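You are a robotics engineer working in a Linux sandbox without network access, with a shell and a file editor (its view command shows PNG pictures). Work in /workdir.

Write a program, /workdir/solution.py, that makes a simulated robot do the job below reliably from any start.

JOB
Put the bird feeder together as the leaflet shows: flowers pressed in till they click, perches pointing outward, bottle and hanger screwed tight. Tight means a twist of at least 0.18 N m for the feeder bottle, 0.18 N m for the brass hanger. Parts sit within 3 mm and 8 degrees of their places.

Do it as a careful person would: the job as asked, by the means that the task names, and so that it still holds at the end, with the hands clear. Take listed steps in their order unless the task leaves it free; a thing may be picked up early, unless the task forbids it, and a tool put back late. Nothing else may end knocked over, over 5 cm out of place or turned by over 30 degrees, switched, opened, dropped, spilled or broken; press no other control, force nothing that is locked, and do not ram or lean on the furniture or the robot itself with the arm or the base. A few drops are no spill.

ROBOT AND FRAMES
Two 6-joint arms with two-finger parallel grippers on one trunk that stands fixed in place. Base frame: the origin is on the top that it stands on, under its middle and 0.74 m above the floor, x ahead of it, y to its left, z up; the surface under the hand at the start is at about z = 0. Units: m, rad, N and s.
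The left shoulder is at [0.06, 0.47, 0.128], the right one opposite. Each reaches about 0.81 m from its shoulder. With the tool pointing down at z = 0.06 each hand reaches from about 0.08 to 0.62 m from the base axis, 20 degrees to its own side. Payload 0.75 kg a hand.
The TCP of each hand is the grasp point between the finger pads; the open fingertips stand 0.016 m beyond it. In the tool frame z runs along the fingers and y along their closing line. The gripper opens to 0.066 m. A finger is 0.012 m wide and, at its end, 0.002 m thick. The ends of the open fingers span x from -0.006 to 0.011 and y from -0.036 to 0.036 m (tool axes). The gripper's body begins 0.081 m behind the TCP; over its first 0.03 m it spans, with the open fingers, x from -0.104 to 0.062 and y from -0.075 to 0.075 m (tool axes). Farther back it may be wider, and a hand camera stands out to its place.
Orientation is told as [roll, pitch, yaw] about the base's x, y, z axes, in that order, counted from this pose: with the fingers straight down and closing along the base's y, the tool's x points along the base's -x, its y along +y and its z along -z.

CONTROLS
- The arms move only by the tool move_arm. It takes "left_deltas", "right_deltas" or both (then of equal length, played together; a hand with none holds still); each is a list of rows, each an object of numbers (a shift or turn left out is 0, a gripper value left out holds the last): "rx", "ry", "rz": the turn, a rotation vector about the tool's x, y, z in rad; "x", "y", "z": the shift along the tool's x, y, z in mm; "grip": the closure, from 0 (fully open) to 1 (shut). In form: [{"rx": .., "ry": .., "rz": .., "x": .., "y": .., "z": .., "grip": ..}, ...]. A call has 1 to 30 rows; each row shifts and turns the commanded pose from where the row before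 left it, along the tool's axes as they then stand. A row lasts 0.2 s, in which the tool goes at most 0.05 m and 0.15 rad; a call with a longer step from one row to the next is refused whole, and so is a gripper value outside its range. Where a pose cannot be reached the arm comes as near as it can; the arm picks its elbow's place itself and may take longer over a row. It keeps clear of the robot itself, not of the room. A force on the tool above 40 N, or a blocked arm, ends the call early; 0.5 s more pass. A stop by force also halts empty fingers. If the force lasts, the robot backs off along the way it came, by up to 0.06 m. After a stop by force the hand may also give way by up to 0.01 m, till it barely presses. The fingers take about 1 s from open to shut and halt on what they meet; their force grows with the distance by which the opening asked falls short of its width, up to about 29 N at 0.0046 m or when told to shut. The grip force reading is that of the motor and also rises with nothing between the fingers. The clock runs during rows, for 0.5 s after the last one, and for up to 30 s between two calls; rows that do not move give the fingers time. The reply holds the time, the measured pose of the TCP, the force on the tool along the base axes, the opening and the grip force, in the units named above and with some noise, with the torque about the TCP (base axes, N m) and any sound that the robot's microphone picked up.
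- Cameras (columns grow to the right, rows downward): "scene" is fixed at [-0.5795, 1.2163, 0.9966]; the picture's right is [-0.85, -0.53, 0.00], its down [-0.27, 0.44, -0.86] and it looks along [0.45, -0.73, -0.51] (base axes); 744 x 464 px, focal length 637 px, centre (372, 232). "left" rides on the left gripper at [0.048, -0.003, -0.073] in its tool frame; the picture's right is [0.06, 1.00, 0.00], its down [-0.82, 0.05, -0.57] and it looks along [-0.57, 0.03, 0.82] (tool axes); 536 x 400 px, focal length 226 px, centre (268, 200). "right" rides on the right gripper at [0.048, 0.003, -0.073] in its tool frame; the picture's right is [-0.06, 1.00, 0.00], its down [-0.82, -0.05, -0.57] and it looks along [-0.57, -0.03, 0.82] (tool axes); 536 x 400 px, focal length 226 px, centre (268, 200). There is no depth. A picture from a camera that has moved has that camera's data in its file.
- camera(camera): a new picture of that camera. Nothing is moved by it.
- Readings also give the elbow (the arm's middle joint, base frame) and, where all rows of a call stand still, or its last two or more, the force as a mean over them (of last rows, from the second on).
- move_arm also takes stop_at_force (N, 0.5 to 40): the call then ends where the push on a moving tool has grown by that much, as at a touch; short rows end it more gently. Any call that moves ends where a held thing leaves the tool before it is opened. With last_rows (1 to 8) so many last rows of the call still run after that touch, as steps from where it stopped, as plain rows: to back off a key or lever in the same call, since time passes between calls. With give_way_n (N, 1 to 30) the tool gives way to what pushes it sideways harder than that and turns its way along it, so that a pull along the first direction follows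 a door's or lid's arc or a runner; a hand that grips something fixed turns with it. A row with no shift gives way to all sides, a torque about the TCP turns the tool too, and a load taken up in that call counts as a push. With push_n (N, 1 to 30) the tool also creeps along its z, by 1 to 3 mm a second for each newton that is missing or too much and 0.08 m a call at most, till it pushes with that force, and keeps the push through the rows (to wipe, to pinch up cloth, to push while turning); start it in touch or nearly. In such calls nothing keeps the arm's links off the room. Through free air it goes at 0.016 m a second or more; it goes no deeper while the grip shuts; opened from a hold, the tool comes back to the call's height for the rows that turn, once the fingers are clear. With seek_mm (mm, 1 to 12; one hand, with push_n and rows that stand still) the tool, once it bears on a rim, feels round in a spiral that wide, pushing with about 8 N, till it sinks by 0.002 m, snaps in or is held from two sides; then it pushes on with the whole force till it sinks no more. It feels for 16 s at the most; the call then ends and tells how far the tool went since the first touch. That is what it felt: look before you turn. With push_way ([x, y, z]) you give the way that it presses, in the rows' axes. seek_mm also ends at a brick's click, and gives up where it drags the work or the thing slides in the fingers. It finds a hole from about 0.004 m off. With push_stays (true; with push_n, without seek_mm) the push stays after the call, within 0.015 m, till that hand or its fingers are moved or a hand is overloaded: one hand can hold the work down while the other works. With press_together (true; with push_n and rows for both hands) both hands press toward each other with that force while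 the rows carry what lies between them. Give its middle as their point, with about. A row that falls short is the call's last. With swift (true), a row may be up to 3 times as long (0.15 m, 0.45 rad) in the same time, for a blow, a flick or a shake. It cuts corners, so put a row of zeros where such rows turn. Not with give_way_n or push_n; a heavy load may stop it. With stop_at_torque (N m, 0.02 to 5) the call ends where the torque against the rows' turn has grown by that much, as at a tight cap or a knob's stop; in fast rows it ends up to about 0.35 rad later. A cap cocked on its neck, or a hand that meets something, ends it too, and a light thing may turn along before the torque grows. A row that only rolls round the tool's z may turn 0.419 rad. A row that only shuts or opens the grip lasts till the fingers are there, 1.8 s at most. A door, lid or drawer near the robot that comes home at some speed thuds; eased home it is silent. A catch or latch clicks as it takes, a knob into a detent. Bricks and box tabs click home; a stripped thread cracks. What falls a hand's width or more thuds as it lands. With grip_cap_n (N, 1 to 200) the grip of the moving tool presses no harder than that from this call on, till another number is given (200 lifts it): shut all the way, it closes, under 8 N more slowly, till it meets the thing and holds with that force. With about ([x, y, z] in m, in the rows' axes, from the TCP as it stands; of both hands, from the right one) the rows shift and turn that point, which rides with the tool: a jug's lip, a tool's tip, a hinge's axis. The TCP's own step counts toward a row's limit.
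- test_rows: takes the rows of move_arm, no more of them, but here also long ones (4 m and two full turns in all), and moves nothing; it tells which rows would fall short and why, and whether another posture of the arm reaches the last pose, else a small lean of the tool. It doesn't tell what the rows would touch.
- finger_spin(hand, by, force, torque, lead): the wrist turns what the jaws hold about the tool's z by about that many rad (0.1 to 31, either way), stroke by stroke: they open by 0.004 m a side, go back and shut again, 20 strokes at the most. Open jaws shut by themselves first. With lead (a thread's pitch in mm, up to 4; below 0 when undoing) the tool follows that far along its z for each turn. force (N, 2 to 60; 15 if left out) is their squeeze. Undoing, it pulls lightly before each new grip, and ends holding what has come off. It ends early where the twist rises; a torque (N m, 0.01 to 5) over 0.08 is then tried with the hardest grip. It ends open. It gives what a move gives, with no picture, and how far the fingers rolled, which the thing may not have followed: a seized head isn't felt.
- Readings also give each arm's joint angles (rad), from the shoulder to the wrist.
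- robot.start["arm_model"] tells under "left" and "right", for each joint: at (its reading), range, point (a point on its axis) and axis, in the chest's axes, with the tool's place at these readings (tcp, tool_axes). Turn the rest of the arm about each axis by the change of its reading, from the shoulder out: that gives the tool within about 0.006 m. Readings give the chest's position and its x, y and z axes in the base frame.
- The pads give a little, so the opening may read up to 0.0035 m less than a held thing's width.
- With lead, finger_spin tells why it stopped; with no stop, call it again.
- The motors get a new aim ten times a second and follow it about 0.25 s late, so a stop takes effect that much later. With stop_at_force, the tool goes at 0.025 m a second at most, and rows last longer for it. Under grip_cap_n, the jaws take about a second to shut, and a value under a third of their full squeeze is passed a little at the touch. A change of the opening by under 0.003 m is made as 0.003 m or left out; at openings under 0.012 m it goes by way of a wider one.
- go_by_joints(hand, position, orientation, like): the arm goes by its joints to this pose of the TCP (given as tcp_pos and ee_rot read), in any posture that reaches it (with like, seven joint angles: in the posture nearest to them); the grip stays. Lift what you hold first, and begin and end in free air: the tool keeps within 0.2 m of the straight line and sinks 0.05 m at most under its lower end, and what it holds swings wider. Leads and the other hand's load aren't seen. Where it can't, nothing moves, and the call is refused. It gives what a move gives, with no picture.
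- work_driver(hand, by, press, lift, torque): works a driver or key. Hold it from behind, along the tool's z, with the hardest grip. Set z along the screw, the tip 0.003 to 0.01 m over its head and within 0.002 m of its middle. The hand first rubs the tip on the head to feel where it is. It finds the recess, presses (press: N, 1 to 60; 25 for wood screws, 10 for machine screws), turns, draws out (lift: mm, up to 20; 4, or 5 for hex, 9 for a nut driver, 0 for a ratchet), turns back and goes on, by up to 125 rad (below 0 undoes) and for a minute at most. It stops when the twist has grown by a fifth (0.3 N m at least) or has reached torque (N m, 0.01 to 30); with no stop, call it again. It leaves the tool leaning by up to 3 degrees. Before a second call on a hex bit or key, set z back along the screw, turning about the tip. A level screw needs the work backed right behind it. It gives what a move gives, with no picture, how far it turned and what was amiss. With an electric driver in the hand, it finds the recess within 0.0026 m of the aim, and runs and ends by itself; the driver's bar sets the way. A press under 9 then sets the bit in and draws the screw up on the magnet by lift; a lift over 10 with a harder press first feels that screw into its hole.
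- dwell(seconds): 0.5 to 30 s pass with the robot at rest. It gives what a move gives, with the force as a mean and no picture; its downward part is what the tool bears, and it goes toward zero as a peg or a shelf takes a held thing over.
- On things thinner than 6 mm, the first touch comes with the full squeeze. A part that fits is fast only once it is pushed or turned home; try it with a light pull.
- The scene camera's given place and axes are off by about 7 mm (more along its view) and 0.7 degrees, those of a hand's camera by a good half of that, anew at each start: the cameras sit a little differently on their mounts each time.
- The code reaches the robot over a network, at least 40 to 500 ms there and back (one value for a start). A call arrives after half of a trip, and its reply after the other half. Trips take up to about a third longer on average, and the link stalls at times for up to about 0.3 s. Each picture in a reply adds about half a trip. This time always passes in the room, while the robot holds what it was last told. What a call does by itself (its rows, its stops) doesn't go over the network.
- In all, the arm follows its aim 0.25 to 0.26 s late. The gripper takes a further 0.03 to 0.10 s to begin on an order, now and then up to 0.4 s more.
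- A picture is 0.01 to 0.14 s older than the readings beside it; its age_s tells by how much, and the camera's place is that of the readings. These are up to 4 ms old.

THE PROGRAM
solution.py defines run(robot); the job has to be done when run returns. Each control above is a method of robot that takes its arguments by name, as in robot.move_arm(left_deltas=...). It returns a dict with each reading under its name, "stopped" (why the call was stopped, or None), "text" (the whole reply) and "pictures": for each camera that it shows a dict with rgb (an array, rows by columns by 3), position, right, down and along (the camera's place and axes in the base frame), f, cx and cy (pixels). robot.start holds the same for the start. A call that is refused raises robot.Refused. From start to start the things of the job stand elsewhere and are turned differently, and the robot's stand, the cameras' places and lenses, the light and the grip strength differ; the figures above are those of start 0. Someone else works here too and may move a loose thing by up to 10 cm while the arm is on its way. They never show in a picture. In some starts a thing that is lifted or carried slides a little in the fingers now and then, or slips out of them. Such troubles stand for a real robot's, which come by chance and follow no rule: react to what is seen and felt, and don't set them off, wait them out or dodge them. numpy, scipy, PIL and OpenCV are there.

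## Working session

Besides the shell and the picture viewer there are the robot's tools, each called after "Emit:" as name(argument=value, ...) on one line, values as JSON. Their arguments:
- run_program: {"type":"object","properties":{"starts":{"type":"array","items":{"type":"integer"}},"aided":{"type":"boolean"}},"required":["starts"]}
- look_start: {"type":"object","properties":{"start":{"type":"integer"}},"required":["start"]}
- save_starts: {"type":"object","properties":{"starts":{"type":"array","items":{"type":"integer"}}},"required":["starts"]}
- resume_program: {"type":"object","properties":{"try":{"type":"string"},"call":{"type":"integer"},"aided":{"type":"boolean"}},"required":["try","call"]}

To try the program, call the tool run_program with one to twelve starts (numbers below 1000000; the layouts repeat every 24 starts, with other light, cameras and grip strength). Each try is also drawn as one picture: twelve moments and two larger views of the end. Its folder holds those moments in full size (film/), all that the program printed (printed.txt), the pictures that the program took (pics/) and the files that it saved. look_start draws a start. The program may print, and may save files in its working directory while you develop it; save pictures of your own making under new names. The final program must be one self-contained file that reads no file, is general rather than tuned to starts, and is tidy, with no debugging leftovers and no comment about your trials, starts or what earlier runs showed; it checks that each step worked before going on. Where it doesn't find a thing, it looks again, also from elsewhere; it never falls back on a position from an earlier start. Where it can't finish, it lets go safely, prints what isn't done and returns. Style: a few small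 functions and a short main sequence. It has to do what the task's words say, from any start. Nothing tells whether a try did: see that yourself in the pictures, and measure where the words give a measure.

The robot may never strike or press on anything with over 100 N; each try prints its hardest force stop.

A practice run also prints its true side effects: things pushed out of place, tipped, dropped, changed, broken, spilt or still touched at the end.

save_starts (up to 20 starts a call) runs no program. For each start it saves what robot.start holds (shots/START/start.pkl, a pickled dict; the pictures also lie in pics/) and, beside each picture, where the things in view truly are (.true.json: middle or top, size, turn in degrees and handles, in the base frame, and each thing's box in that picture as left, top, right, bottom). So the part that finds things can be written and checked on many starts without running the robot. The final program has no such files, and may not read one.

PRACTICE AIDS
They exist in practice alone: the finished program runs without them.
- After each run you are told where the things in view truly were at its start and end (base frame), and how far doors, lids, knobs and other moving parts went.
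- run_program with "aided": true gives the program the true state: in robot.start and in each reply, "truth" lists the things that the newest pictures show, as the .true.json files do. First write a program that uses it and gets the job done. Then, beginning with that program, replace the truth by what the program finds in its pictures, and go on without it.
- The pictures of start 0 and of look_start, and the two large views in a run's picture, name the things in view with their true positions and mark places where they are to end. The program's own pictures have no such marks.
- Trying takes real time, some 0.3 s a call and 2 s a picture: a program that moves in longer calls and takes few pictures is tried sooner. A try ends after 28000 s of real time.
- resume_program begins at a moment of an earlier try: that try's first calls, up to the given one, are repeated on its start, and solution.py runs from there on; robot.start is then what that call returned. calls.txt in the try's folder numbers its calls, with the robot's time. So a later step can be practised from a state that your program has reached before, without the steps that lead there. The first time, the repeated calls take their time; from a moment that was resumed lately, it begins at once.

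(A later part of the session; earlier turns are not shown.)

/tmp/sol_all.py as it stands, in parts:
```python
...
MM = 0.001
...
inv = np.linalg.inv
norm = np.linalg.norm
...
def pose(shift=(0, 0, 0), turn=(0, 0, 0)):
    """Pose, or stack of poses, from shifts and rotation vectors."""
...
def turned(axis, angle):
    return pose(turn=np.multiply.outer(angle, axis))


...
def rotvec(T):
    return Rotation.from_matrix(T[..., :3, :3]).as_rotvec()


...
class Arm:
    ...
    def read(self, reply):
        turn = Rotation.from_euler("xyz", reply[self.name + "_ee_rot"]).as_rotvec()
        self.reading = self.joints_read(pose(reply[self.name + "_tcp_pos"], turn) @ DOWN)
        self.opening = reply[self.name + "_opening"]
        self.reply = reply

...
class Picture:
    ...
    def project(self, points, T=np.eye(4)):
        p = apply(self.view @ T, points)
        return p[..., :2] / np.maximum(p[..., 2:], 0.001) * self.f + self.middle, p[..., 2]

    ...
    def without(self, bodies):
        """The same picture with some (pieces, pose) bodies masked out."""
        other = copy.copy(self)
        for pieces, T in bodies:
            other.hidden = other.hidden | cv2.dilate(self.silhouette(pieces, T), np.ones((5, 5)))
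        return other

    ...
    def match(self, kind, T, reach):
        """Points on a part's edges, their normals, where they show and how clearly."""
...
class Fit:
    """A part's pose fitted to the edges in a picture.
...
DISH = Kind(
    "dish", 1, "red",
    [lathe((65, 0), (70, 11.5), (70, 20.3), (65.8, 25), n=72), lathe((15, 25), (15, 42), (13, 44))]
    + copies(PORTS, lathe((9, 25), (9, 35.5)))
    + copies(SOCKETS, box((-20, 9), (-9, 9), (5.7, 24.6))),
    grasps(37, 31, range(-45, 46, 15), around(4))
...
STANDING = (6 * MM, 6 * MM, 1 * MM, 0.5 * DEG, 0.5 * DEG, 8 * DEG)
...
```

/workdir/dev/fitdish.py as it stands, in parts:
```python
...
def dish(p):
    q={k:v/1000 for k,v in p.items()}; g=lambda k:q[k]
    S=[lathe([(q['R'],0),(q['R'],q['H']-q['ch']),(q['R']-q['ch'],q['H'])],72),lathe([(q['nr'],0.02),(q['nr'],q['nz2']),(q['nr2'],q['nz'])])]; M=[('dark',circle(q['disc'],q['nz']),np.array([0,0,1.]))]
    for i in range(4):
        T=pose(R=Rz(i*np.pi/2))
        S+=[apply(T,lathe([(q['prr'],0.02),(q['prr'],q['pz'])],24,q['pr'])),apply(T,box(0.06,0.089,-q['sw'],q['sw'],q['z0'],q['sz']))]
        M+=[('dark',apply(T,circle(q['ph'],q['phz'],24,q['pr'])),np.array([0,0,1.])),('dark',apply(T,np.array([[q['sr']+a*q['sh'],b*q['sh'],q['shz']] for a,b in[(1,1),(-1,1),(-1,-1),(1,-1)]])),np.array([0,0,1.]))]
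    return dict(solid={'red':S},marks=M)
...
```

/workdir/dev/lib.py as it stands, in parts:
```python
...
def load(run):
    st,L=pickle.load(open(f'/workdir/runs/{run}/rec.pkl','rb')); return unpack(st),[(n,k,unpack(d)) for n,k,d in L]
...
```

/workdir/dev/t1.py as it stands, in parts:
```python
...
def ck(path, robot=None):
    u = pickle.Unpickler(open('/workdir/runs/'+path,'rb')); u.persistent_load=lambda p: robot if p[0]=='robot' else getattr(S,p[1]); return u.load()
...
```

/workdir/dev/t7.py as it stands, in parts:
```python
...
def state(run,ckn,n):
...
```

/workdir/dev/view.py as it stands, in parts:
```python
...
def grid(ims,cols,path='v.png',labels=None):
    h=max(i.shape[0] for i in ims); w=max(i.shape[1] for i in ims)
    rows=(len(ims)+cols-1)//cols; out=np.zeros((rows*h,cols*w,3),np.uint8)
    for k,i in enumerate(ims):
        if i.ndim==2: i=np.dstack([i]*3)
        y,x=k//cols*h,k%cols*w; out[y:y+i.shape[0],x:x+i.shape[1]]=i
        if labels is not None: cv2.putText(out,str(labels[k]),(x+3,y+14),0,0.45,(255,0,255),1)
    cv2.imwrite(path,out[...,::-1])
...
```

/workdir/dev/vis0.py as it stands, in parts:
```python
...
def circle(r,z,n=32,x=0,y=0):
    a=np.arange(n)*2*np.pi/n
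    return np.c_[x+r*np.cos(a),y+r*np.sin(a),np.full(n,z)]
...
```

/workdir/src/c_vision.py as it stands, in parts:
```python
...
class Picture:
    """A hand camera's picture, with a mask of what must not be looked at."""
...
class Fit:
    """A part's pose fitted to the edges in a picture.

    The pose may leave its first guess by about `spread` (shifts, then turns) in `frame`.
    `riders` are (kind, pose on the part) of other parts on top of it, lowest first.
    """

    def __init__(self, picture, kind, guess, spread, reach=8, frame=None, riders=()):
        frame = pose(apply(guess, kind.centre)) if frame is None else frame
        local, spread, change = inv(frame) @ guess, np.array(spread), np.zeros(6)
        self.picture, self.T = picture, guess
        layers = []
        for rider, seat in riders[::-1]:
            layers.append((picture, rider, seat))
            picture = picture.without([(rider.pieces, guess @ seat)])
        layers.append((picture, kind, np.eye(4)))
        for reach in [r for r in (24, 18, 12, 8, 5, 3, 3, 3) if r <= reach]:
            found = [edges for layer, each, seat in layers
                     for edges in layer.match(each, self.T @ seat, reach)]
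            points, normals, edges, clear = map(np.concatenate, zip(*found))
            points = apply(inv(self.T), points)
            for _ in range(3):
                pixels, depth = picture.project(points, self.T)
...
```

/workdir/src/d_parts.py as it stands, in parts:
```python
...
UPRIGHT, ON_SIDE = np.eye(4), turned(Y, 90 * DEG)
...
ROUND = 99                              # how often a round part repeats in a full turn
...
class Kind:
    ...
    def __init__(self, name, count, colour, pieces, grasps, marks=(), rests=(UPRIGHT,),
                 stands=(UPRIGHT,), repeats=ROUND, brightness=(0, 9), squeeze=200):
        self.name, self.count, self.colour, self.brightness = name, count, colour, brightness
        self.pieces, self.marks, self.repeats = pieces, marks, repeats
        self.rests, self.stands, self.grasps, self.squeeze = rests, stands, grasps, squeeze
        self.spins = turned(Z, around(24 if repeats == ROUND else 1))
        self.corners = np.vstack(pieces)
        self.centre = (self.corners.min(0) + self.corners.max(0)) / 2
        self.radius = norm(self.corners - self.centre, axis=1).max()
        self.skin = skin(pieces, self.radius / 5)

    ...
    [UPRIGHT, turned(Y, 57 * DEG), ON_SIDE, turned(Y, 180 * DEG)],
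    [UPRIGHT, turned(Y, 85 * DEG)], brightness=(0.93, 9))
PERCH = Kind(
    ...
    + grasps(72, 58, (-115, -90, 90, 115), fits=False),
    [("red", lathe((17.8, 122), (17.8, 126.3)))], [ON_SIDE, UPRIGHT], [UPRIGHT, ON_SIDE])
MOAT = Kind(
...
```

```bash
cd /workdir && cat dev/show.py dev/t7.py dev/lib.py dev/t1.py | head -150; sed -n '/CHECKPOINT bottle0/,$p' runs/018_start2/out.txt | head -80
```

```text
# show.py run calls... [r=radius] [c=x,y] [s=scale] [n=cols] [f=0]
from lib import *; from sol import *
a=[int(x) for x in sys.argv[2:] if '=' not in x]; o=dict(x.split('=') for x in sys.argv[2:] if '=' in x)
r=int(o.get('r',0)); c=eval(o.get('c','(268,185)')); s=float(o.get('s',1 if not r else 250/r)); ims=[]
run=os.path.basename(glob.glob(f'/workdir/runs/{sys.argv[1]}*')[0])
st,L=pickle.load(open(f'/workdir/runs/{run}/rec.pkl','rb')); fp=f'/workdir/runs/{run}/fits.pkl'; base,F=pickle.load(open(fp,'rb')) if os.path.exists(fp) else (0,[])
cams=[i+1+base for i,x in enumerate(L) if x[0]=='camera']; a=[max(k for k in cams if k<=n) for n in a]
for n in a:
    _,k,d=L[n-1-base]; D=unpack(d)['pictures'][k['camera']]; im=D['rgb']
    p=Picture.__new__(Picture); p.f=D['f']; p.middle=np.array([D['cx'],D['cy']])-.5; p.view=p.eye=np.eye(4); p.size=im.shape[:2]
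    im=crop(im,c,r,s,.75) if r else cv2.resize(im,None,fx=s,fy=s); off=np.array(c)-r if r else 0; done=[]
    for _,name,T,q,su in sorted([f for f in F if f[0]==n and o.get('f')!='0'],key=lambda f:-f[3]*f[4]):
        kind=getattr(S,name.upper()); ce=apply(T,kind.centre)
        if any(k2 is kind and norm(ce-c2)<kind.radius for k2,c2 in done): continue
        done.append((kind,ce))
        for col,P,N in p.expected_edges(kind,T.astype(float)):
            for u in (p.project(P,T)[0]-off)*s:
                if abs(u).max()<1e4: cv2.circle(im,(int(round(u[0])),int(round(u[1]))),1 if s>1.5 else 0,(0,255,255),-1)
    ims.append(im)
grid(ims,min(int(o.get('n',3)),len(ims)),'/workdir/v.png',a)
from t1 import *
from scipy.spatial import cKDTree
def state(run,ckn,n):
    _,(w,*_)=ck(f'{run}/ck_{ckn}.pkl'); st,L=load(run); base=pickle.load(open(f'/workdir/runs/{run}/fits.pkl','rb'))[0]
    for i in range(n-base,0,-1):
        if L[i-1][0]!='camera' and not isinstance(L[i-1][2],str):
            for a in w.arms: a.read(L[i-1][2])
            break
    p=None
    if L[n-1-base][0]=='camera': a=w.arms[L[n-1-base][1]['camera']=='right']; p=Picture(a,L[n-1-base][2]['pictures'][a.name])
    return w,p
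def wire(im,p,pieces,T,s,col=(0,255,255)):
    for piece in pieces:
        px,d=p.project(piece,T)
        if d.min()>.01: cv2.polylines(im,[cv2.convexHull(((px+.5)*s).astype(np.int32))],True,col,1)
if __name__=='__main__':
    ims=[]
    for run,c,n in (('016_start2','moat',191),('016_start2','bottle',173),('016_start6','bottle',149),('016_start6','bottle',145)):
        w,p=state(run,c,n); o=p.arm.other; s=1.6
        im=cv2.resize((255*(p.rgb/255.)**.55).astype(np.uint8),None,fx=s,fy=s,interpolation=cv2.INTER_CUBIC)
        wire(im,p,WRIST+finger(1,o.opening)+finger(-1,o.opening),o.tool,s); ims.append(im)
    grid(ims,2,'/workdir/v.png')
    for run,ns in (('016_start2',(106,107,142,149,153)),('016_start6',(105,106,138))):
        for n in ns:
            w,p=state(run,'bottle',n); l,r=w.arms; T=r.tool; c=w.dish.T[:3,3]
            pts=apply(T,np.array([(-.002,0,.0164),(.065,0,-.061),(.078,0,-.08),(.063,0,-.072)]))
            print(run,n,'lean',180-tilt(T)/DEG,'r',norm((pts-c)[:,:2],axis=1)*1000,'z',pts[:,2]*1000,'gap',cKDTree(apply(T,hand_points(66))).query(apply(l.tool,hand_points(round(l.opening*1000))))[0].min()*1000)
import glob,pickle,sys,os,cv2,numpy as np,types
cv2.setNumThreads(1)
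np.set_printoptions(precision=3,suppress=True,linewidth=220)
sys.path.insert(0,'/workdir/dev')
from view import grid,crop
def source(): return ''.join(open(f).read() for f in sorted(glob.glob('/workdir/src/*.py')))
S=types.ModuleType('sol'); sys.modules['sol']=S; open('/tmp/sol_all.py','w').write(source()); S.say=print; exec(compile(source(),'/tmp/sol_all.py','exec'),S.__dict__)
def draw(pic,items,s=2,gamma=0.8,hidden=True):
    im=cv2.resize((255*(pic.rgb/255.)**gamma).astype(np.uint8),None,fx=s,fy=s,interpolation=cv2.INTER_CUBIC)
    if hidden:
        cs=cv2.findContours(cv2.resize(pic.hidden,None,fx=s,fy=s,interpolation=cv2.INTER_NEAREST),cv2.RETR_LIST,cv2.CHAIN_APPROX_SIMPLE)[0]; cv2.drawContours(im,cs,-1,(255,0,255),1)
    for kind,T in items:
        for c,P,N in pic.expected_edges(kind,T):
            for u in (pic.project(P,T)[0]+.5)*s-.5:
                if abs(u).max()<1e4: cv2.circle(im,(int(round(u[0])),int(round(u[1]))),1 if s>1 else 0,(0,255,255) if c==kind.colour else (255,255,255),-1)
    return im
def unpack(d):
    if isinstance(d,dict) and d.get('pictures'):
        for p in d['pictures'].values():
            if p['rgb'].ndim<3: p['rgb']=cv2.imdecode(p['rgb'],1)
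    return d
def load(run):
    st,L=pickle.load(open(f'/workdir/runs/{run}/rec.pkl','rb')); return unpack(st),[(n,k,unpack(d)) for n,k,d in L]
class End(BaseException): pass
class Replay:
    class Refused(Exception): pass
    def __init__(s,run): s.start,s.L=load(run); s.i=0
    def __getattr__(s,n):
        def g(**k):
            if s.i>=len(s.L) or s.L[s.i][0]!=n: raise End(s.i)
            d=s.L[s.i][2]; s.i+=1
            if isinstance(d,str): raise s.Refused(d)
            return d
        return g
class Dry:
    """kinematic stand-in that returns the start pictures"""
    class Refused(Exception): pass
    def __init__(s,start):
        s.start=start; s.d=dict(start,stopped=None); s.T={h:S.pose(start[h+'_tcp_pos'],S.Rotation.from_euler('xyz',start[h+'_ee_rot']).as_rotvec())@S.DOWN for h in('left','right')}; s.n=0
    def out(s):
        for h,T in s.T.items(): s.d[h+'_tcp_pos']=T[:3,3].tolist(); s.d[h+'_ee_rot']=S.Rotation.from_matrix((T@S.DOWN)[:3,:3]).as_euler('xyz').tolist()
        return dict(s.d)
    def move_arm(s,**k):
        for h in s.T:
            for r in k.get(h+'_deltas',[]):
                t=np.array([r.get(a,0) for a in 'xyz'])/1000; v=[r.get('r'+a,0) for a in 'xyz']; assert np.linalg.norm(t)<=.05 and np.linalg.norm(v)<=.15,(t,v)
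                s.T[h]=s.T[h]@S.pose(t,v); s.n+=1
        return s.out()
    def go_by_joints(s,hand,position,orientation,like): s.T[hand]=S.pose(position,S.Rotation.from_euler('xyz',orientation).as_rotvec())@S.DOWN; return s.out()
    def camera(s,camera): return s.start
import json
def truth(s):
    th=[]
    for c in ['scene','left','right']:
        for t in json.load(open(f'/workdir/shots/{s%24}/pics/000_{c}.true.json'))['things']:
            if not any(t['name']==u['name'] and t['centre']==u['centre'] for u in th): th.append(t)
    return th
def pictures_of(run,n=None):
    r=Replay(run); w=S.World(r); P=[]
    for name,k,d in r.L:
        if isinstance(d,str): continue
        if name=='camera':
            a=w.arms[k['camera']=='right']; P.append(S.Picture(a,d['pictures'][a.name]))
            if len(P)==n: break
        else:
            for a in w.arms: a.read(d)
    return w,P
def prepared(s):
    w,P=pictures_of(f'008_start{s}',24); c,T,w.leaflet,w.holders=pickle.load(open(f'/tmp/cal{s}.pkl','rb')); w.dish=S.Part(S.DISH,T)
    for a,(o,m) in zip(w.arms,c): a.offset,a.mount=o,m
    for p in P: p.place()
    return w,P
from lib import *; from sol import *
import pickle
def ck(path, robot=None):
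    u = pickle.Unpickler(open('/workdir/runs/'+path,'rb')); u.persistent_load=lambda p: robot if p[0]=='robot' else getattr(S,p[1]); return u.load()
if __name__=='__main__':
    st,L=load('014_start0'); ims=[]
    for name,n in (('held0',152),('held2',207),('held3',232),('held4',261),('held4',268),('held5',286),('held5',291),('held6',311),('held6',316),('held7',337)):
        _,(w,arm,seat)=ck(f'014_start0/ck_{name}.pkl')
        w.fitted=w.fitted[1:]
        for i in range(n-1,0,-1):
            if L[i-1][0]!='camera': arm.read(L[i-1][2]); break
        p=Picture(arm,L[n-1][2]['pictures'][arm.name]); held=arm.held; kind=held.part.kind
        fit=Fit(p,kind,p.tool@held.T,IN_FINGERS,18,p.tool@pose(PAD)); held.part.T=fit.T
        f=Fit(p.without([q.body for q in w.loose]),DISH,w.dish.T,STANDING,24,riders=w.fitted)
        if f is None: print(n,None); continue
        m=inv(f.T@seat)@fit.T; d=inv(w.dish.T)@f.T
        print(n,round(f.quality,2),round(f.support),'dish',f.T[:3,3]*1000,rotvec(f.T)/DEG,'over',m[:3,3]*1000,rotvec(m)/DEG)
        ims.append(draw(p,[(DISH,f.T)]+[(k,f.T@T) for k,T in w.fitted],1,hidden=False))
    grid(ims[-6:],3,'/workdir/v.png')
#323 CHECKPOINT bottle0 323
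#327 plan bottle [488.55 127.41  29.32] 90 left tilts 30 60 None [460. 145.   0.]
#332 pick bottle left miss [-0.3  -0.6   0.02] q 0.59 open 0.0567 32.8
#336 held bottle [-0.4  -0.27 -0.02] [-0.03  0.69  0.17] q 0.63 252 251 open 0.0567
#338 put [0.88 0.01 0.64] [5.5, -12.9, 2.4]
#342 plan bottle [459.75 144.68  77.04] 0 left tilts 0 0 0 [227.03 -15.09  32.18]
#347 pick bottle left miss [ 0.41 -0.19 -0.39] q 0.63 open 0.0564 32.9
#350 held bottle [ 0.12 -0.44 -1.11] [-0.35  0.28 -0.89] q 0.66 232 232 open 0.0564
#354 SETBACK the dish is not where it was
#357 held bottle [ 0.02  0.01 -0.09] [-0.19  0.05  0.19] q 0.61 215 213 open 0.0564
#359 put [-0.76  1.45  1.28] [12.7, -12.6, 8.0]
#366 plan bottle [461.01 143.49  78.02] 0 left tilts 0 0 0 [227.12 -14.7   31.99]
#371 pick bottle left miss [-0.81 -0.38 -0.1 ] q 0.72 open 0.0564 32.6
#374 held bottle [-0.13 -0.28 -0.49] [-0.07  0.27 -1.25] q 0.68 242 243 open 0.0564
#376 SETBACK the dish is not where it was
#379 held bottle [-0.11  0.06  0.1 ] [-0.02 -0.2  -0.89] q 0.56 199 197 open 0.0564
#381 put [ 1.74 -0.75  0.32] [1.3, -1.6, 2.2]
#392 plan bottle [461.81 142.66  78.04] 1 left tilts 1 0 0 [227.22 -14.95  32.22]
#400 pick bottle left miss [-0.23  0.92 -0.69] q 0.63 open 0.0567 32.5
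#403 held bottle [ 0.03 -0.32 -0.55] [ 0.44  0.28 -1.55] q 0.63 218 220 open 0.0567
#406 SETBACK the dish is not where it was
#409 held bottle [ 0.1  -0.02 -0.02] [-0.06  0.24 -0.4 ] q 0.68 236 237 open 0.0567
#411 put [1.16 0.93 0.88] [8.4, -6.3, 5.1]
#421 plan bottle [463.25 141.03  78.62] 0 left tilts 0 0 0 [227.35 -14.8   31.76]
#427 pick bottle left miss [-0.88  1.09  0.57] q 0.65 open 0.0567 33.1
#430 held bottle [-0.36 -0.36 -0.26] [ 0.58  0.2  -2.23] q 0.62 220 221 open 0.0567
#433 SETBACK the dish is not where it was
#436 held bottle [ 0.16  0.01 -0.09] [-0.14  0.3  -0.32] q 0.68 242 243 open 0.0567
#438 put [1.53 1.77 0.47] [6.9, -6.3, 6.9]
#444 plan bottle [464.31 138.44  77.79] 0 left tilts 0 1 0 [227.36 -14.5   32.02]
#450 pick bottle left miss [ 0.52  1.31 -0.29] q 0.62 open 0.0567 33.1
#453 held bottle [-0.31 -0.31 -1.36] [ 0.48  0.12 -0.98] q 0.67 232 232 open 0.0567
#455 SETBACK the dish is not where it was
#458 held bottle [ 0.   -0.07 -0.08] [-0.12  0.02 -0.44] q 0.61 216 215 open 0.0567
#460 put [-1.21  2.23  1.25] [9.2, -6.7, 7.6]
#466 plan bottle [465.99 137.25  78.43] 0 left tilts 0 0 0 [227.1  -14.05  31.97]
#472 pick bottle left miss [-1.11 -0.58 -0.24] q 0.68 open 0.0567 32.8
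#475 held bottle [ 0.1  -0.32 -0.36] [ 0.03  0.25 -0.94] q 0.68 240 240 open 0.0567
#477 SETBACK the dish is not where it was
#480 held bottle [-0.16  0.1   0.21] [-0.28 -0.19  0.02] q 0.57 198 199 open 0.0567
#482 put [ 3.18 -0.67  0.88] [-3.3, 1.8, -0.6]
#489 plan bottle [468.05 134.47  78.61] 0 left tilts 0 0 0 [227.17 -14.39  32.13]
#499 pick bottle left miss [-0.35 -0.13 -1.11] q 0.69 open 0.0559 33.2
#502 held bottle [ 0.11 -0.36 -0.52] [-0.03  0.35 -0.19] q 0.68 236 237 open 0.0559
#504 SETBACK the dish is not where it was
#504 TROUBLE there were too many setbacks
#507 held bottle [-0.16  0.2   0.18] [-0.51 -0.21  0.3 ] q 0.63 216 217 open 0.0559
#509 put [ 1.86 -0.03  0.36] [2.3, -2.5, 3.4]
```

```bash
cd /workdir && python dev/show.py 018_start2 354 376 406 316 n=2
```

```text
(no output)
```

View /workdir/v.png

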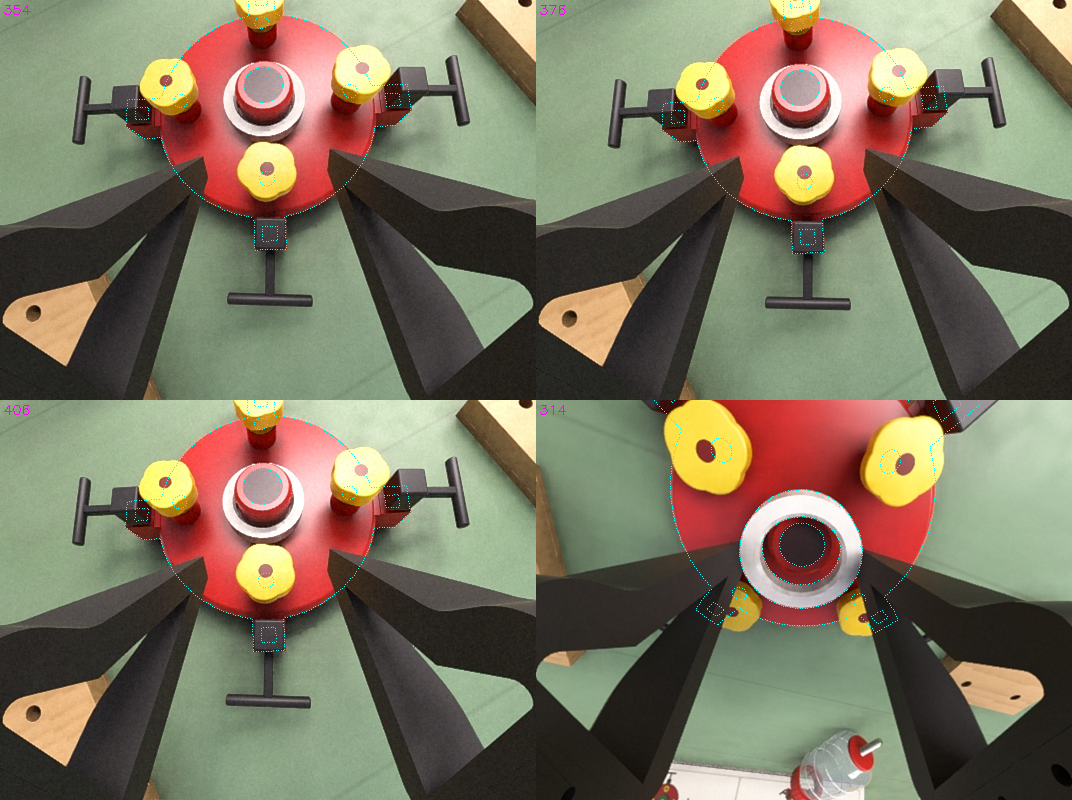

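```bash
cd /workdir/dev && cat > t10.py <<'EOF'
from t7 import *
import sys
def parts_of(p,w,T):
    out=[]; pic=p
    layers=[]
    for rider,seat in w.fitted[::-1]:
        layers.append((pic,rider,seat)); pic=pic.without([(rider.pieces,T@seat)])
    layers.append((pic,DISH,np.eye(4)))
    ims=cv2.resize(p.rgb,None,fx=2,fy=2)
    for l,k,s in layers:
        tot=0;n=0
        for P,N,E,C in l.match(k,T@s,3):
            if len(P)==0: continue
            px,d=p.project(P); e=((E-px)*N).sum(1); wgt=C/(1+(e/np.maximum(1.2,.5*MM*p.f/d))**2)**2; tot+=wgt.sum(); n+=len(wgt)
            for u,v in zip(px,wgt): cv2.circle(ims,(int(u[0]*2+1),int(u[1]*2+1)),1,(0,255,255) if v>.5 else (255,0,255),-1)
        out.append(f'{k.name}:{tot:.0f}/{n}')
    return out,ims
ims=[]
for c,n in (('bottle0',354),('seal0',314)):
    w,p=state('018_start2',c,n)
    f=Fit(p,DISH,w.dish.T,STANDING,24,riders=w.fitted); o,im=parts_of(p,w,f.T); print(n,f.quality,f.support,o); ims.append(im)
grid(ims,1,'/workdir/v.png')
EOF
python t10.py
```

```text
354 0.3982254892624259 454.37528324842793 ['seal:44/204', 'perch:77/135', 'perch:56/145', 'perch:52/151', 'perch:0/23', 'flower:51/81', 'flower:19/41', 'flower:24/81', 'flower:14/86', 'dish:116/187']
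314 0.5353415390262701 303.53865262789515 ['perch:7/25', 'perch:0/9', 'perch:0/5', 'perch:2/47', 'flower:64/118', 'flower:71/122', 'flower:24/44', 'flower:25/43', 'dish:110/149']
```

View /workdir/v.png

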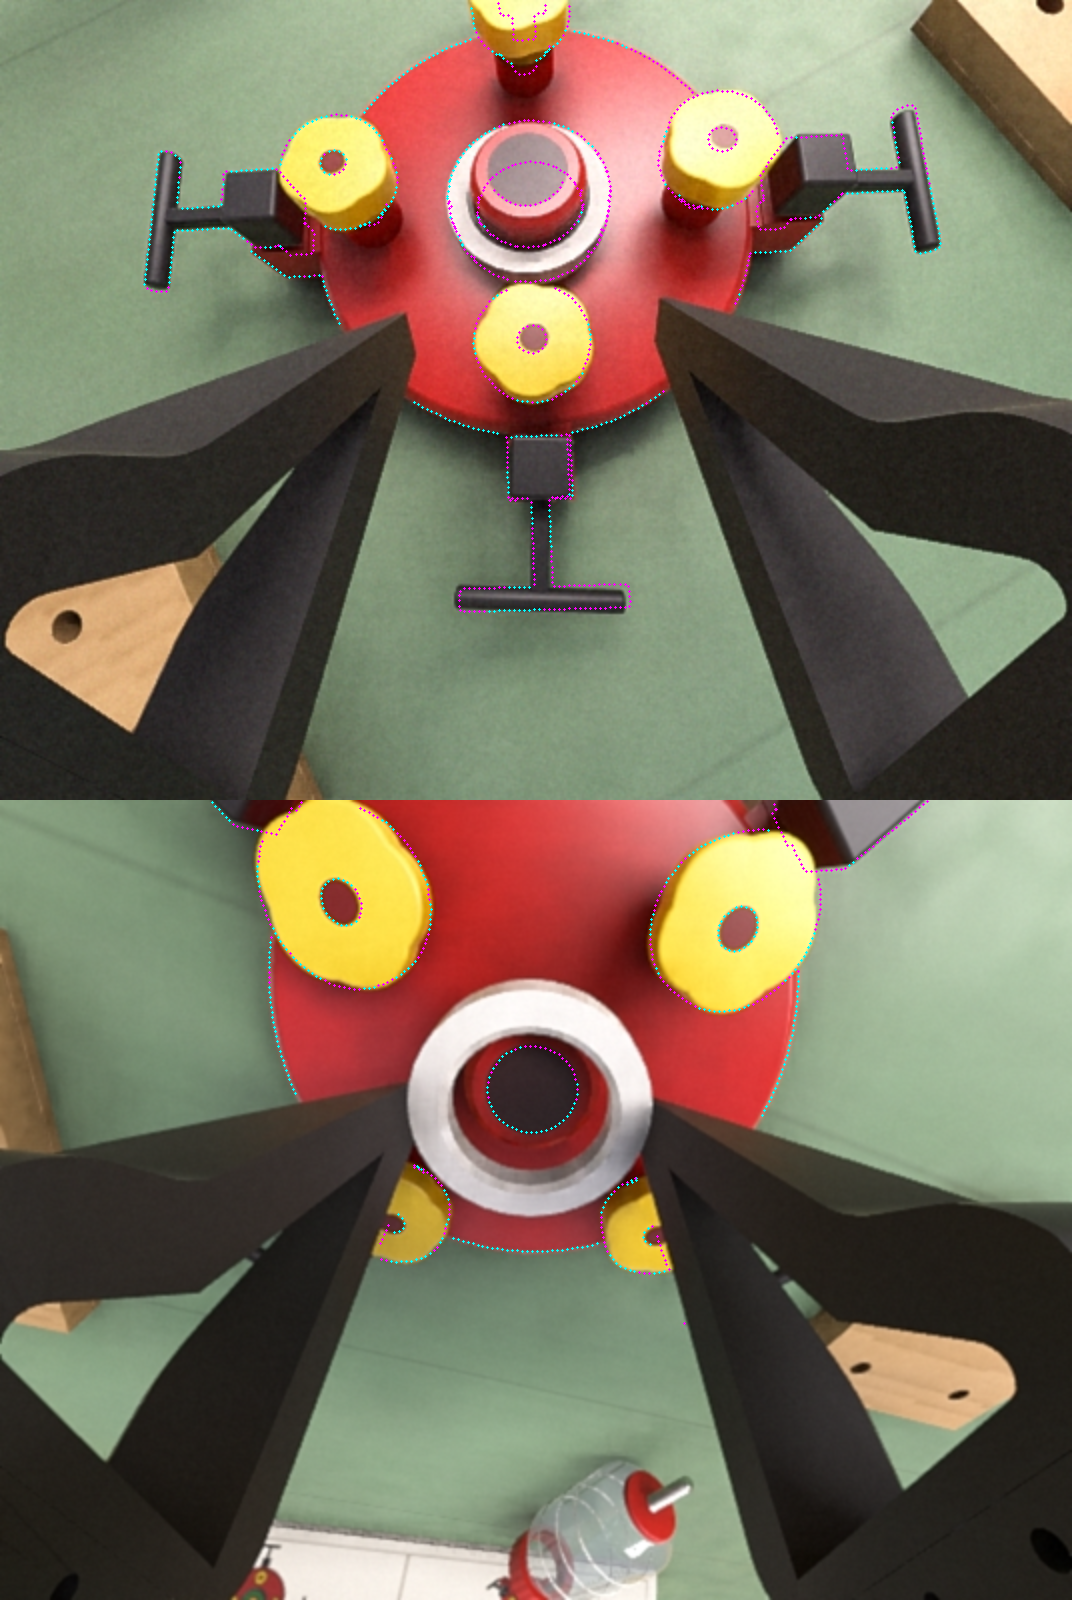

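```bash
cd /workdir && python - <<'EOF'
import re
def sub(f,a,b):
    s=open(f).read(); assert s.count(a)==1,(f,a,s.count(a)); open(f,'w').write(s.replace(a,b))
sub('src/c_vision.py','''            layers.append((picture, rider, seat))
            picture''','''            layers += [(picture, rider, seat)] if rider.firm else []
            picture''')
sub('src/c_vision.py','''    `riders` are (kind, pose on the part) of other parts on top of it, lowest first.
''','''    `riders` are (kind, pose on the part) of other parts on top of it, lowest first; they hide
    some of its edges, and those that sit on it without play add their own.
''')
sub('src/d_parts.py','''repeats=ROUND, brightness=(0, 9), squeeze=200):
''','''repeats=ROUND, brightness=(0, 9), squeeze=200, firm=False):
''')
sub('src/d_parts.py','''self.pieces, self.marks, self.repeats = pieces, marks, repeats''','''self.pieces, self.marks, self.repeats, self.firm = pieces, marks, repeats, firm''')
sub('src/d_parts.py','''brightness=(0.93, 9))''','''brightness=(0.93, 9), firm=True)''')
sub('src/d_parts.py','''[ON_SIDE, UPRIGHT], [UPRIGHT, ON_SIDE])''','''[ON_SIDE, UPRIGHT], [UPRIGHT, ON_SIDE], firm=True)''')
EOF
cd dev && cat > t11.py <<'EOF'
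from t7 import *
import re,sys
rng=np.random.default_rng(0)
def seg(run):
    txt=open(f'/workdir/runs/{run}/out.txt').read()
    cks=[(m[1],int(m[2])) for m in re.finditer(r'CHECKPOINT (\w+) (\d+)',txt)]
    ns=sorted({int(m[1]) for m in re.finditer(r'#(\d+) (dish|over|in place|SETBACK the dish)',txt)})
    return cks,ns
for run in sys.argv[1:]:
    cks,ns=seg(run); st,L=load(run); base=pickle.load(open(f'/workdir/runs/{run}/fits.pkl','rb'))[0]
    for n in ns:
        if L[n-1-base][0]!='camera': continue
        c=[c for c,k in cks if k<n][-1]; _,(w,*_)=ck(f'{run}/ck_{c}.pkl')
        for i in range(n-base,0,-1):
            if L[i-1][0]!='camera' and not isinstance(L[i-1][2],str):
                for a in w.arms: a.read(L[i-1][2])
                break
        a=w.arms[L[n-1-base][1]['camera']=='right']; p=Picture(a,L[n-1-base][2]['pictures'][a.name])
        reach = 24 if p.eye[2, 3] < 0.16 else 12
        f=Fit(p,DISH,w.dish.T,STANDING,reach,riders=w.fitted); bad=[]
        for k in range(4):
            an=rng.uniform(0,7); T=pose(rng.uniform(.012,.05)*np.array([np.cos(an),np.sin(an),0]))@w.dish.T@turned(Z,rng.uniform(-.4,.4))
            g=Fit(p,DISH,T,STANDING,reach,riders=w.fitted)
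            if norm((g.T-f.T)[:3,3])>.002 or norm(rotvec(inv(g.T)@f.T))>.05: bad.append(g.quality)
        print(run[-6:],c,n,'q %.2f s %d'%(f.quality,f.support),'z %d'%(p.eye[2,3]*1000),np.round((f.T-w.dish.T)[:3,3]*1000,1),'bad',np.round(max(bad,default=0),2))
EOF
python t11.py 018_start2
```

```text
start2 flower0 90 q 0.77 s 268 z 159 [-0.1 -0.3  0.3] bad 0.04
start2 flower0 97 q 0.81 s 310 z 185 [ 0.3 -0.5  0.2] bad 0.02
start2 flower1 113 q 0.75 s 299 z 156 [-0.3  0.   0.2] bad 0.07
start2 flower1 124 q 0.76 s 308 z 180 [0.7 1.4 0.1] bad 0.04
start2 flower2 141 q 0.81 s 244 z 157 [0.1 0.2 0.3] bad 0.07
start2 flower2 147 q 0.79 s 291 z 182 [-0.2 -0.1 -0.2] bad 0.05
start2 flower3 196 q 0.73 s 236 z 160 [0.5 0.2 0.1] bad 0.07
start2 flower3 203 q 0.78 s 262 z 187 [ 0.3 -1.7  0. ] bad 0.08
start2 perch0 218 q 0.65 s 165 z 139 [-0.2 -0.6  0.2] bad 0.06
start2 perch0 223 q 0.39 s 94 z 112 [-3.3  1.9  0.7] bad 0.04
start2 perch0 226 q 0.54 s 139 z 148 [-1.5 -1.6  0. ] bad 0.08
start2 perch1 240 q 0.60 s 155 z 139 [ 0.1  0.7 -0.1] bad 0.05
start2 perch1 244 q 0.43 s 110 z 115 [ 0.3 -1.8  0.4] bad 0.06
start2 perch1 247 q 0.52 s 146 z 150 [-0.9 -1.7  0.1] bad 0.08
start2 perch2 262 q 0.64 s 162 z 142 [ 0.6 -1.1  0.2] bad 0.05
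start2 perch2 270 q 0.58 s 141 z 127 [ 0.1 -0.9  0.2] bad 0.06
start2 perch2 272 q 0.55 s 129 z 116 [-2.8 -1.5  0.6] bad 0.05
start2 perch2 275 q 0.61 s 152 z 164 [-3.4 -1.5  0.1] bad 0.07
start2 perch3 289 q 0.51 s 119 z 140 [-0.7  0.6 -0.3] bad 0.15
start2 perch3 296 q 0.45 s 103 z 112 [0.4 2.5 1. ] bad 0.07
start2 perch3 299 q 0.52 s 146 z 149 [ 0.5  2.7 -0.2] bad 0.04
start2 seal0 314 q 0.62 s 297 z 145 [0.1 0.  0.1] bad 0.05
start2 seal0 318 q 0.60 s 327 z 121 [ 0.9 -2.   0.2] bad 0.07
start2 seal0 320 q 0.59 s 341 z 112 [ 0.6 -2.3  0.2] bad 0.07
start2 seal0 323 q 0.66 s 299 z 161 [ 0.5 -1.7  0. ] bad 0.04
start2 bottle0 354 q 0.56 s 271 z 154 [0.4 0.3 0.3] bad 0.09
start2 bottle0 376 q 0.55 s 269 z 154 [0.5 0.2 0.3] bad 0.18
start2 bottle0 406 q 0.56 s 271 z 155 [0.5 0.1 0.6] bad 0.07
start2 bottle0 433 q 0.56 s 267 z 155 [ 0.3 -0.1  0.2] bad 0.04
start2 bottle0 455 q 0.55 s 266 z 156 [0.4 0.2 0.4] bad 0.05
start2 bottle0 477 q 0.56 s 272 z 155 [0.5 0.2 0.5] bad 0.09
start2 bottle0 504 q 0.57 s 270 z 156 [0.6 0.4 0.5] bad 0.08
```

```bash
cd /workdir && sed -n '/CHECKPOINT flower0/,$p' runs/018_start1/out.txt | cut -c1-260 | head -90
```

```text
#112 CHECKPOINT flower0 112
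#115 plan flower [114.57  84.96  12.76] 0 left tilts 15 15 2 [225.19  23.69  26.16]
#122 pick flower left miss [ 0.4  -0.49  0.49] q 0.62 open 0.0264 32.9
#125 held flower [ 0.24  0.25 -0.02] [-0.01  0.02 -0.37] q 0.6 51 53 open 0.0264
#125 dish [ 1.62 -0.5   0.7 ] [ 0.11 -0.14  0.24] 0.81 249
#134 lined [ 0.94  0.76 -0.81]
#135 lower 0.004 [0.26 0.13 5.76] [-6.0, 17.9, -2.7]
#136    TEXT move_arm the left tool went since the first touch: [0.0007, -0.0014, -0.0066]
#136    TEXT move_arm heard: snap
#136 STOP move_arm stopped in row 5 (left hand): it sank and bears again, or is held from two sides; the commanded pose is now the measured one
#139 in place flower [ 0.36 -0.1   0.76] [ 0.08  0.29 -0.09] 0.61 52 colour 0.93 dish 0.75
#139 CHECKPOINT flower1 139
#143 plan flower [182.11 101.36  12.63] 0 right tilts 15 15 2 [207.11 -46.86  26.57]
#152 pick flower right miss [ 0.22 -0.24 -0.92] q 0.65 open 0.0262 33.0
#156 held flower [-0.11  0.57 -0.85] [-0.02  0.08  0.19] q 0.62 47 52 open 0.0262
#156 dish [-1.77  0.65 -0.33] [ 0.14 -0.03 -0.27] 0.79 277
#158 lined [-0.36 -0.24  1.43]
#159 lower 0.004 [0.84 0.16 7.25] [1.8, 8.1, 5.1]
#160    TEXT move_arm the right tool went since the first touch: [0.0, 0.0004, -0.0045]
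#160    TEXT move_arm heard: snap
#160 STOP move_arm stopped in row 5 (right hand): it sank and bears again, or is held from two sides; the commanded pose is now the measured one
#163 in place flower [0.97 0.07 0.78] [-0.13  1.13 -0.09] 0.65 53 colour 0.88 dish 0.71
#163 CHECKPOINT flower2 163
#168 plan flower [355.15 161.46  12.4 ] 0 left tilts 15 15 1 [293.77   4.77  25.94]
#177 pick flower left miss [-1.18 -0.26 -1.65] q 0.65 open 0.0264 33.2
#181 held flower [0.06 0.23 0.02] [0.02 0.02 0.24] q 0.62 55 55 open 0.0264
#181 dish [ 1.5  -0.69  0.13] [-0.02 -0.03  0.22] 0.81 335
#182 lined [0.39 0.08 0.77]
#183 lower 0.004 [-0.09 -0.29  7.59] [-1.1, 6.4, -1.4]
#184    TEXT move_arm the left tool went since the first touch: [0.0017, -0.0019, -0.0069]
#184    TEXT move_arm heard: snap
#184 STOP move_arm stopped in row 5 (left hand): it sank and bears again, or is held from two sides; the commanded pose is now the measured one
#187 in place flower [-0.59  0.05  1.18] [-0.06 -0.47 -0.17] 0.62 53 colour 0.92 dish 0.75
#187 CHECKPOINT flower3 187
#194 plan flower [100.81 -94.73  12.73] 0 right tilts 15 15 0 [275.68 -66.63  26.02]
#196    TEXT move_arm right hand out of reach, approached as far as the arm can: row 10 (row 10: joint 5 at its end (1 is at the shoulder); short by 0.011 m and 0.017 rad)
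#207 pick flower right miss [ -9.3  -11.   -10.16] q 0.64 open 0.0 25.5
#209 SETBACK the flower was not gripped as meant
#214 plan flower [ 97.35 -93.8   12.47] 0 right tilts 15 15 0 [274.91 -65.05  25.98]
#227 pick flower right miss [-10.57  -9.26 -11.01] q 0.63 open 0.0 26.0
#229 SETBACK the flower was not gripped as meant
#231    TEXT move_arm right hand out of reach, approached as far as the arm can: row 20 (row 20: the arm can't take that pose from this posture; short by 0.035 m and 0.035 rad)
#238    TEXT move_arm right hand out of reach, approached as far as the arm can: row 4 (row 4: joint 6 at its end (1 is at the shoulder); short by 0.009 m and 0.035 rad)
#240    TEXT move_arm right hand out of reach, approached as far as the arm can: row 1 (row 1: joint 6 at its end (1 is at the shoulder); short by 0.039 m and 0.052 rad)
#242    TEXT move_arm right hand out of reach, approached as far as the arm can: row 1 (row 1: joint 6 at its end (1 is at the shoulder); short by 0.043 m and 0.035 rad)
#244    TEXT move_arm right hand out of reach, approached as far as the arm can: row 1 (row 1: joint 6 at its end (1 is at the shoulder); short by 0.046 m and 0.087 rad)
#245    TEXT move_arm right hand out of reach, approached as far as the arm can: row 1 (row 1: joint 6 at its end (1 is at the shoulder); short by 0.015 m and 0.035 rad)
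#249    TEXT move_arm right hand out of reach, approached as far as the arm can: row 5 (row 5: joint 6 at its end (1 is at the shoulder); short by 0.037 m and 0.122 rad)
#250    TEXT move_arm right hand out of reach, approached as far as the arm can: row 3 (row 3: joint 6 at its end (1 is at the shoulder); short by 0.019 m and 0.035 rad)
#254    TEXT move_arm right hand out of reach, approached as far as the arm can: row 1 (row 1: joint 6 at its end (1 is at the shoulder); short by 0.009 m and 0.052 rad)
#258    TEXT move_arm right hand out of reach, approached as far as the arm can: row 4 (row 4: joint 6 at its end (1 is at the shoulder); short by 0.036 m and 0.14 rad)
#262    TEXT move_arm right hand out of reach, approached as far as the arm can: row 2 (row 2: joint 6 at its end (1 is at the shoulder); short by 0.017 m and 0.105 rad)
#266    TEXT move_arm right hand out of reach, approached as far as the arm can: row 3 (row 3: joint 6 at its end (1 is at the shoulder); short by 0.008 m and 0.035 rad)
#271    TEXT move_arm right hand out of reach, approached as far as the arm can: row 3 (row 3: joint 6 at its end (1 is at the shoulder); short by 0.019 m and 0.087 rad)
#273    TEXT move_arm right hand out of reach, approached as far as the arm can: row 1 (row 1: joint 6 at its end (1 is at the shoulder); short by 0.008 m and 0.14 rad)
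#276    TEXT move_arm right hand out of reach, approached as far as the arm can: row 1 (row 1: joint 6 at its end (1 is at the shoulder); short by 0.004 m and 0.122 rad)
#279    TEXT move_arm right hand out of reach, approached as far as the arm can: row 1 (row 1: joint 6 at its end (1 is at the shoulder); short by 0.003 m and 0.052 rad)
#282    TEXT move_arm right hand out of reach, approached as far as the arm can: row 2 (row 2: joint 6 at its end (1 is at the shoulder); short by 0.011 m and 0.105 rad)
#285    TEXT move_arm right hand out of reach, approached as far as the arm can: row 1 (row 1: joint 6 at its end (1 is at the shoulder); short by 0.019 m and 0.14 rad)
#286 plan flower [ 88.03 -91.17  12.58] 180 right tilts 45 50 None [ 194.22 -193.77   12.53]
#288    TEXT move_arm right hand out of reach, approached as far as the arm can: row 1 (row 1: joint 6 at its end (1 is at the shoulder); short by 0.017 m and 0.122 rad)
#291    TEXT move_arm right hand out of reach, approached as far as the arm can: row 2 (row 2: joint 6 at its end (1 is at the shoulder); short by 0.004 m and 0.017 rad)
#300 pick flower right miss [ -10.57   -3.33 -160.27] q 0.68 open 0.0 26.2
#302 SETBACK the flower was not gripped as meant
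#303    TEXT move_arm right hand out of reach, approached as far as the arm can: row 3 (row 3: joint 5, 6 at its end (1 is at the shoulder); short by 0.032 m and 0.122 rad)
#307    TEXT move_arm right hand out of reach, approached as far as the arm can: row 1 (row 1: joint 5, 6 at its end (1 is at the shoulder); short by 0.014 m and 0.122 rad)
#310 plan flower [ 96.4  -95.18  12.7 ] 0 right tilts 15 15 0 [275.7  -66.23  26.12]
#313    TEXT move_arm right hand out of reach, approached as far as the arm can: row 6 (row 6: joint 5 at its end (1 is at the shoulder); short by 0.034 m and 0.14 rad)
#314    TEXT move_arm right hand out of reach, approached as far as the arm can: row 3 (row 3: joint 5 at its end (1 is at the shoulder); short by 0.005 m and 0.017 rad)
#316    TEXT move_arm right hand out of reach, approached as far as the arm can: row 1 (row 1: joint 5 at its end (1 is at the shoulder); short by 0.012 m and 0.105 rad)
#327 pick flower right miss [-62.16 -70.84 -25.34] q 0.6 open 0.0 26.1
#329 SETBACK the flower was not gripped as meant
#332 site [230. -10.   0.] []
#333    TEXT move_arm right hand out of reach, approached as far as the arm can: row 26 (row 26: joint 5 at its end (1 is at the shoulder); short by 0.002 m and 0.122 rad)
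#334 move dish [261.47 -42.77  23.06] right -> [230. -10.   0.]
#336    TEXT move_arm right hand out of reach, approached as far as the arm can: row 1 (row 1: joint 5 at its end (1 is at the shoulder); short by 0.013 m and 0.035 rad)
#348 pick dish right miss [  34.46 -101.55  -74.17] q 0.75 open 0.0 25.9
#350 SETBACK the dish was not gripped as meant
#352    TEXT move_arm right hand out of reach, approached as far as the arm can: row 6 (row 6: joint 6 at its end (1 is at the shoulder); short by 0.01 m and 0.105 rad)
#353 site [230. -10.   0.] []
#354    TEXT move_arm right hand out of reach, approached as far as the arm can: row 1 (row 1: joint 6 at its end (1 is at the shoulder); short by 0.013 m and 0.14 rad)
#355 move dish [261.82 -42.    21.99] right -> [230. -10.   0.]
#357    TEXT move_arm right hand out of reach, approached as far as the arm can: row 1 (row 1: joint 6 at its end (1 is at the shoulder); short by 0.014 m and 0.14 rad)
#360    TEXT move_arm right hand out of reach, approached as far as the arm can: row 7 (row 7: joint 6 at its end (1 is at the shoulder); short by 0.007 m and 0.087 rad)
#371 pick dish right miss [  38.63 -118.44  -84.93] q 0.78 open 0.0 26.0
#373 SETBACK the dish was not gripped as meant
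#375    TEXT move_arm right hand out of reach, approached as far as the arm can: row 7 (row 7: joint 6 at its end (1 is at the shoulder); short by 0.007 m and 0.052 rad)
#378    TEXT move_arm right hand out of reach, approached as far as the arm can: row 7 (row 7: joint 6 at its end (1 is at the shoulder); short by 0.005 m and 0.052 rad)
#381 site [230. -10.   0.] []
#383    TEXT move_arm right hand out of reach, approached as far as the arm can: row 8 (row 8: joint 6 at its end (1 is at the shoulder); short by 0.034 m and 0.14 rad)
```

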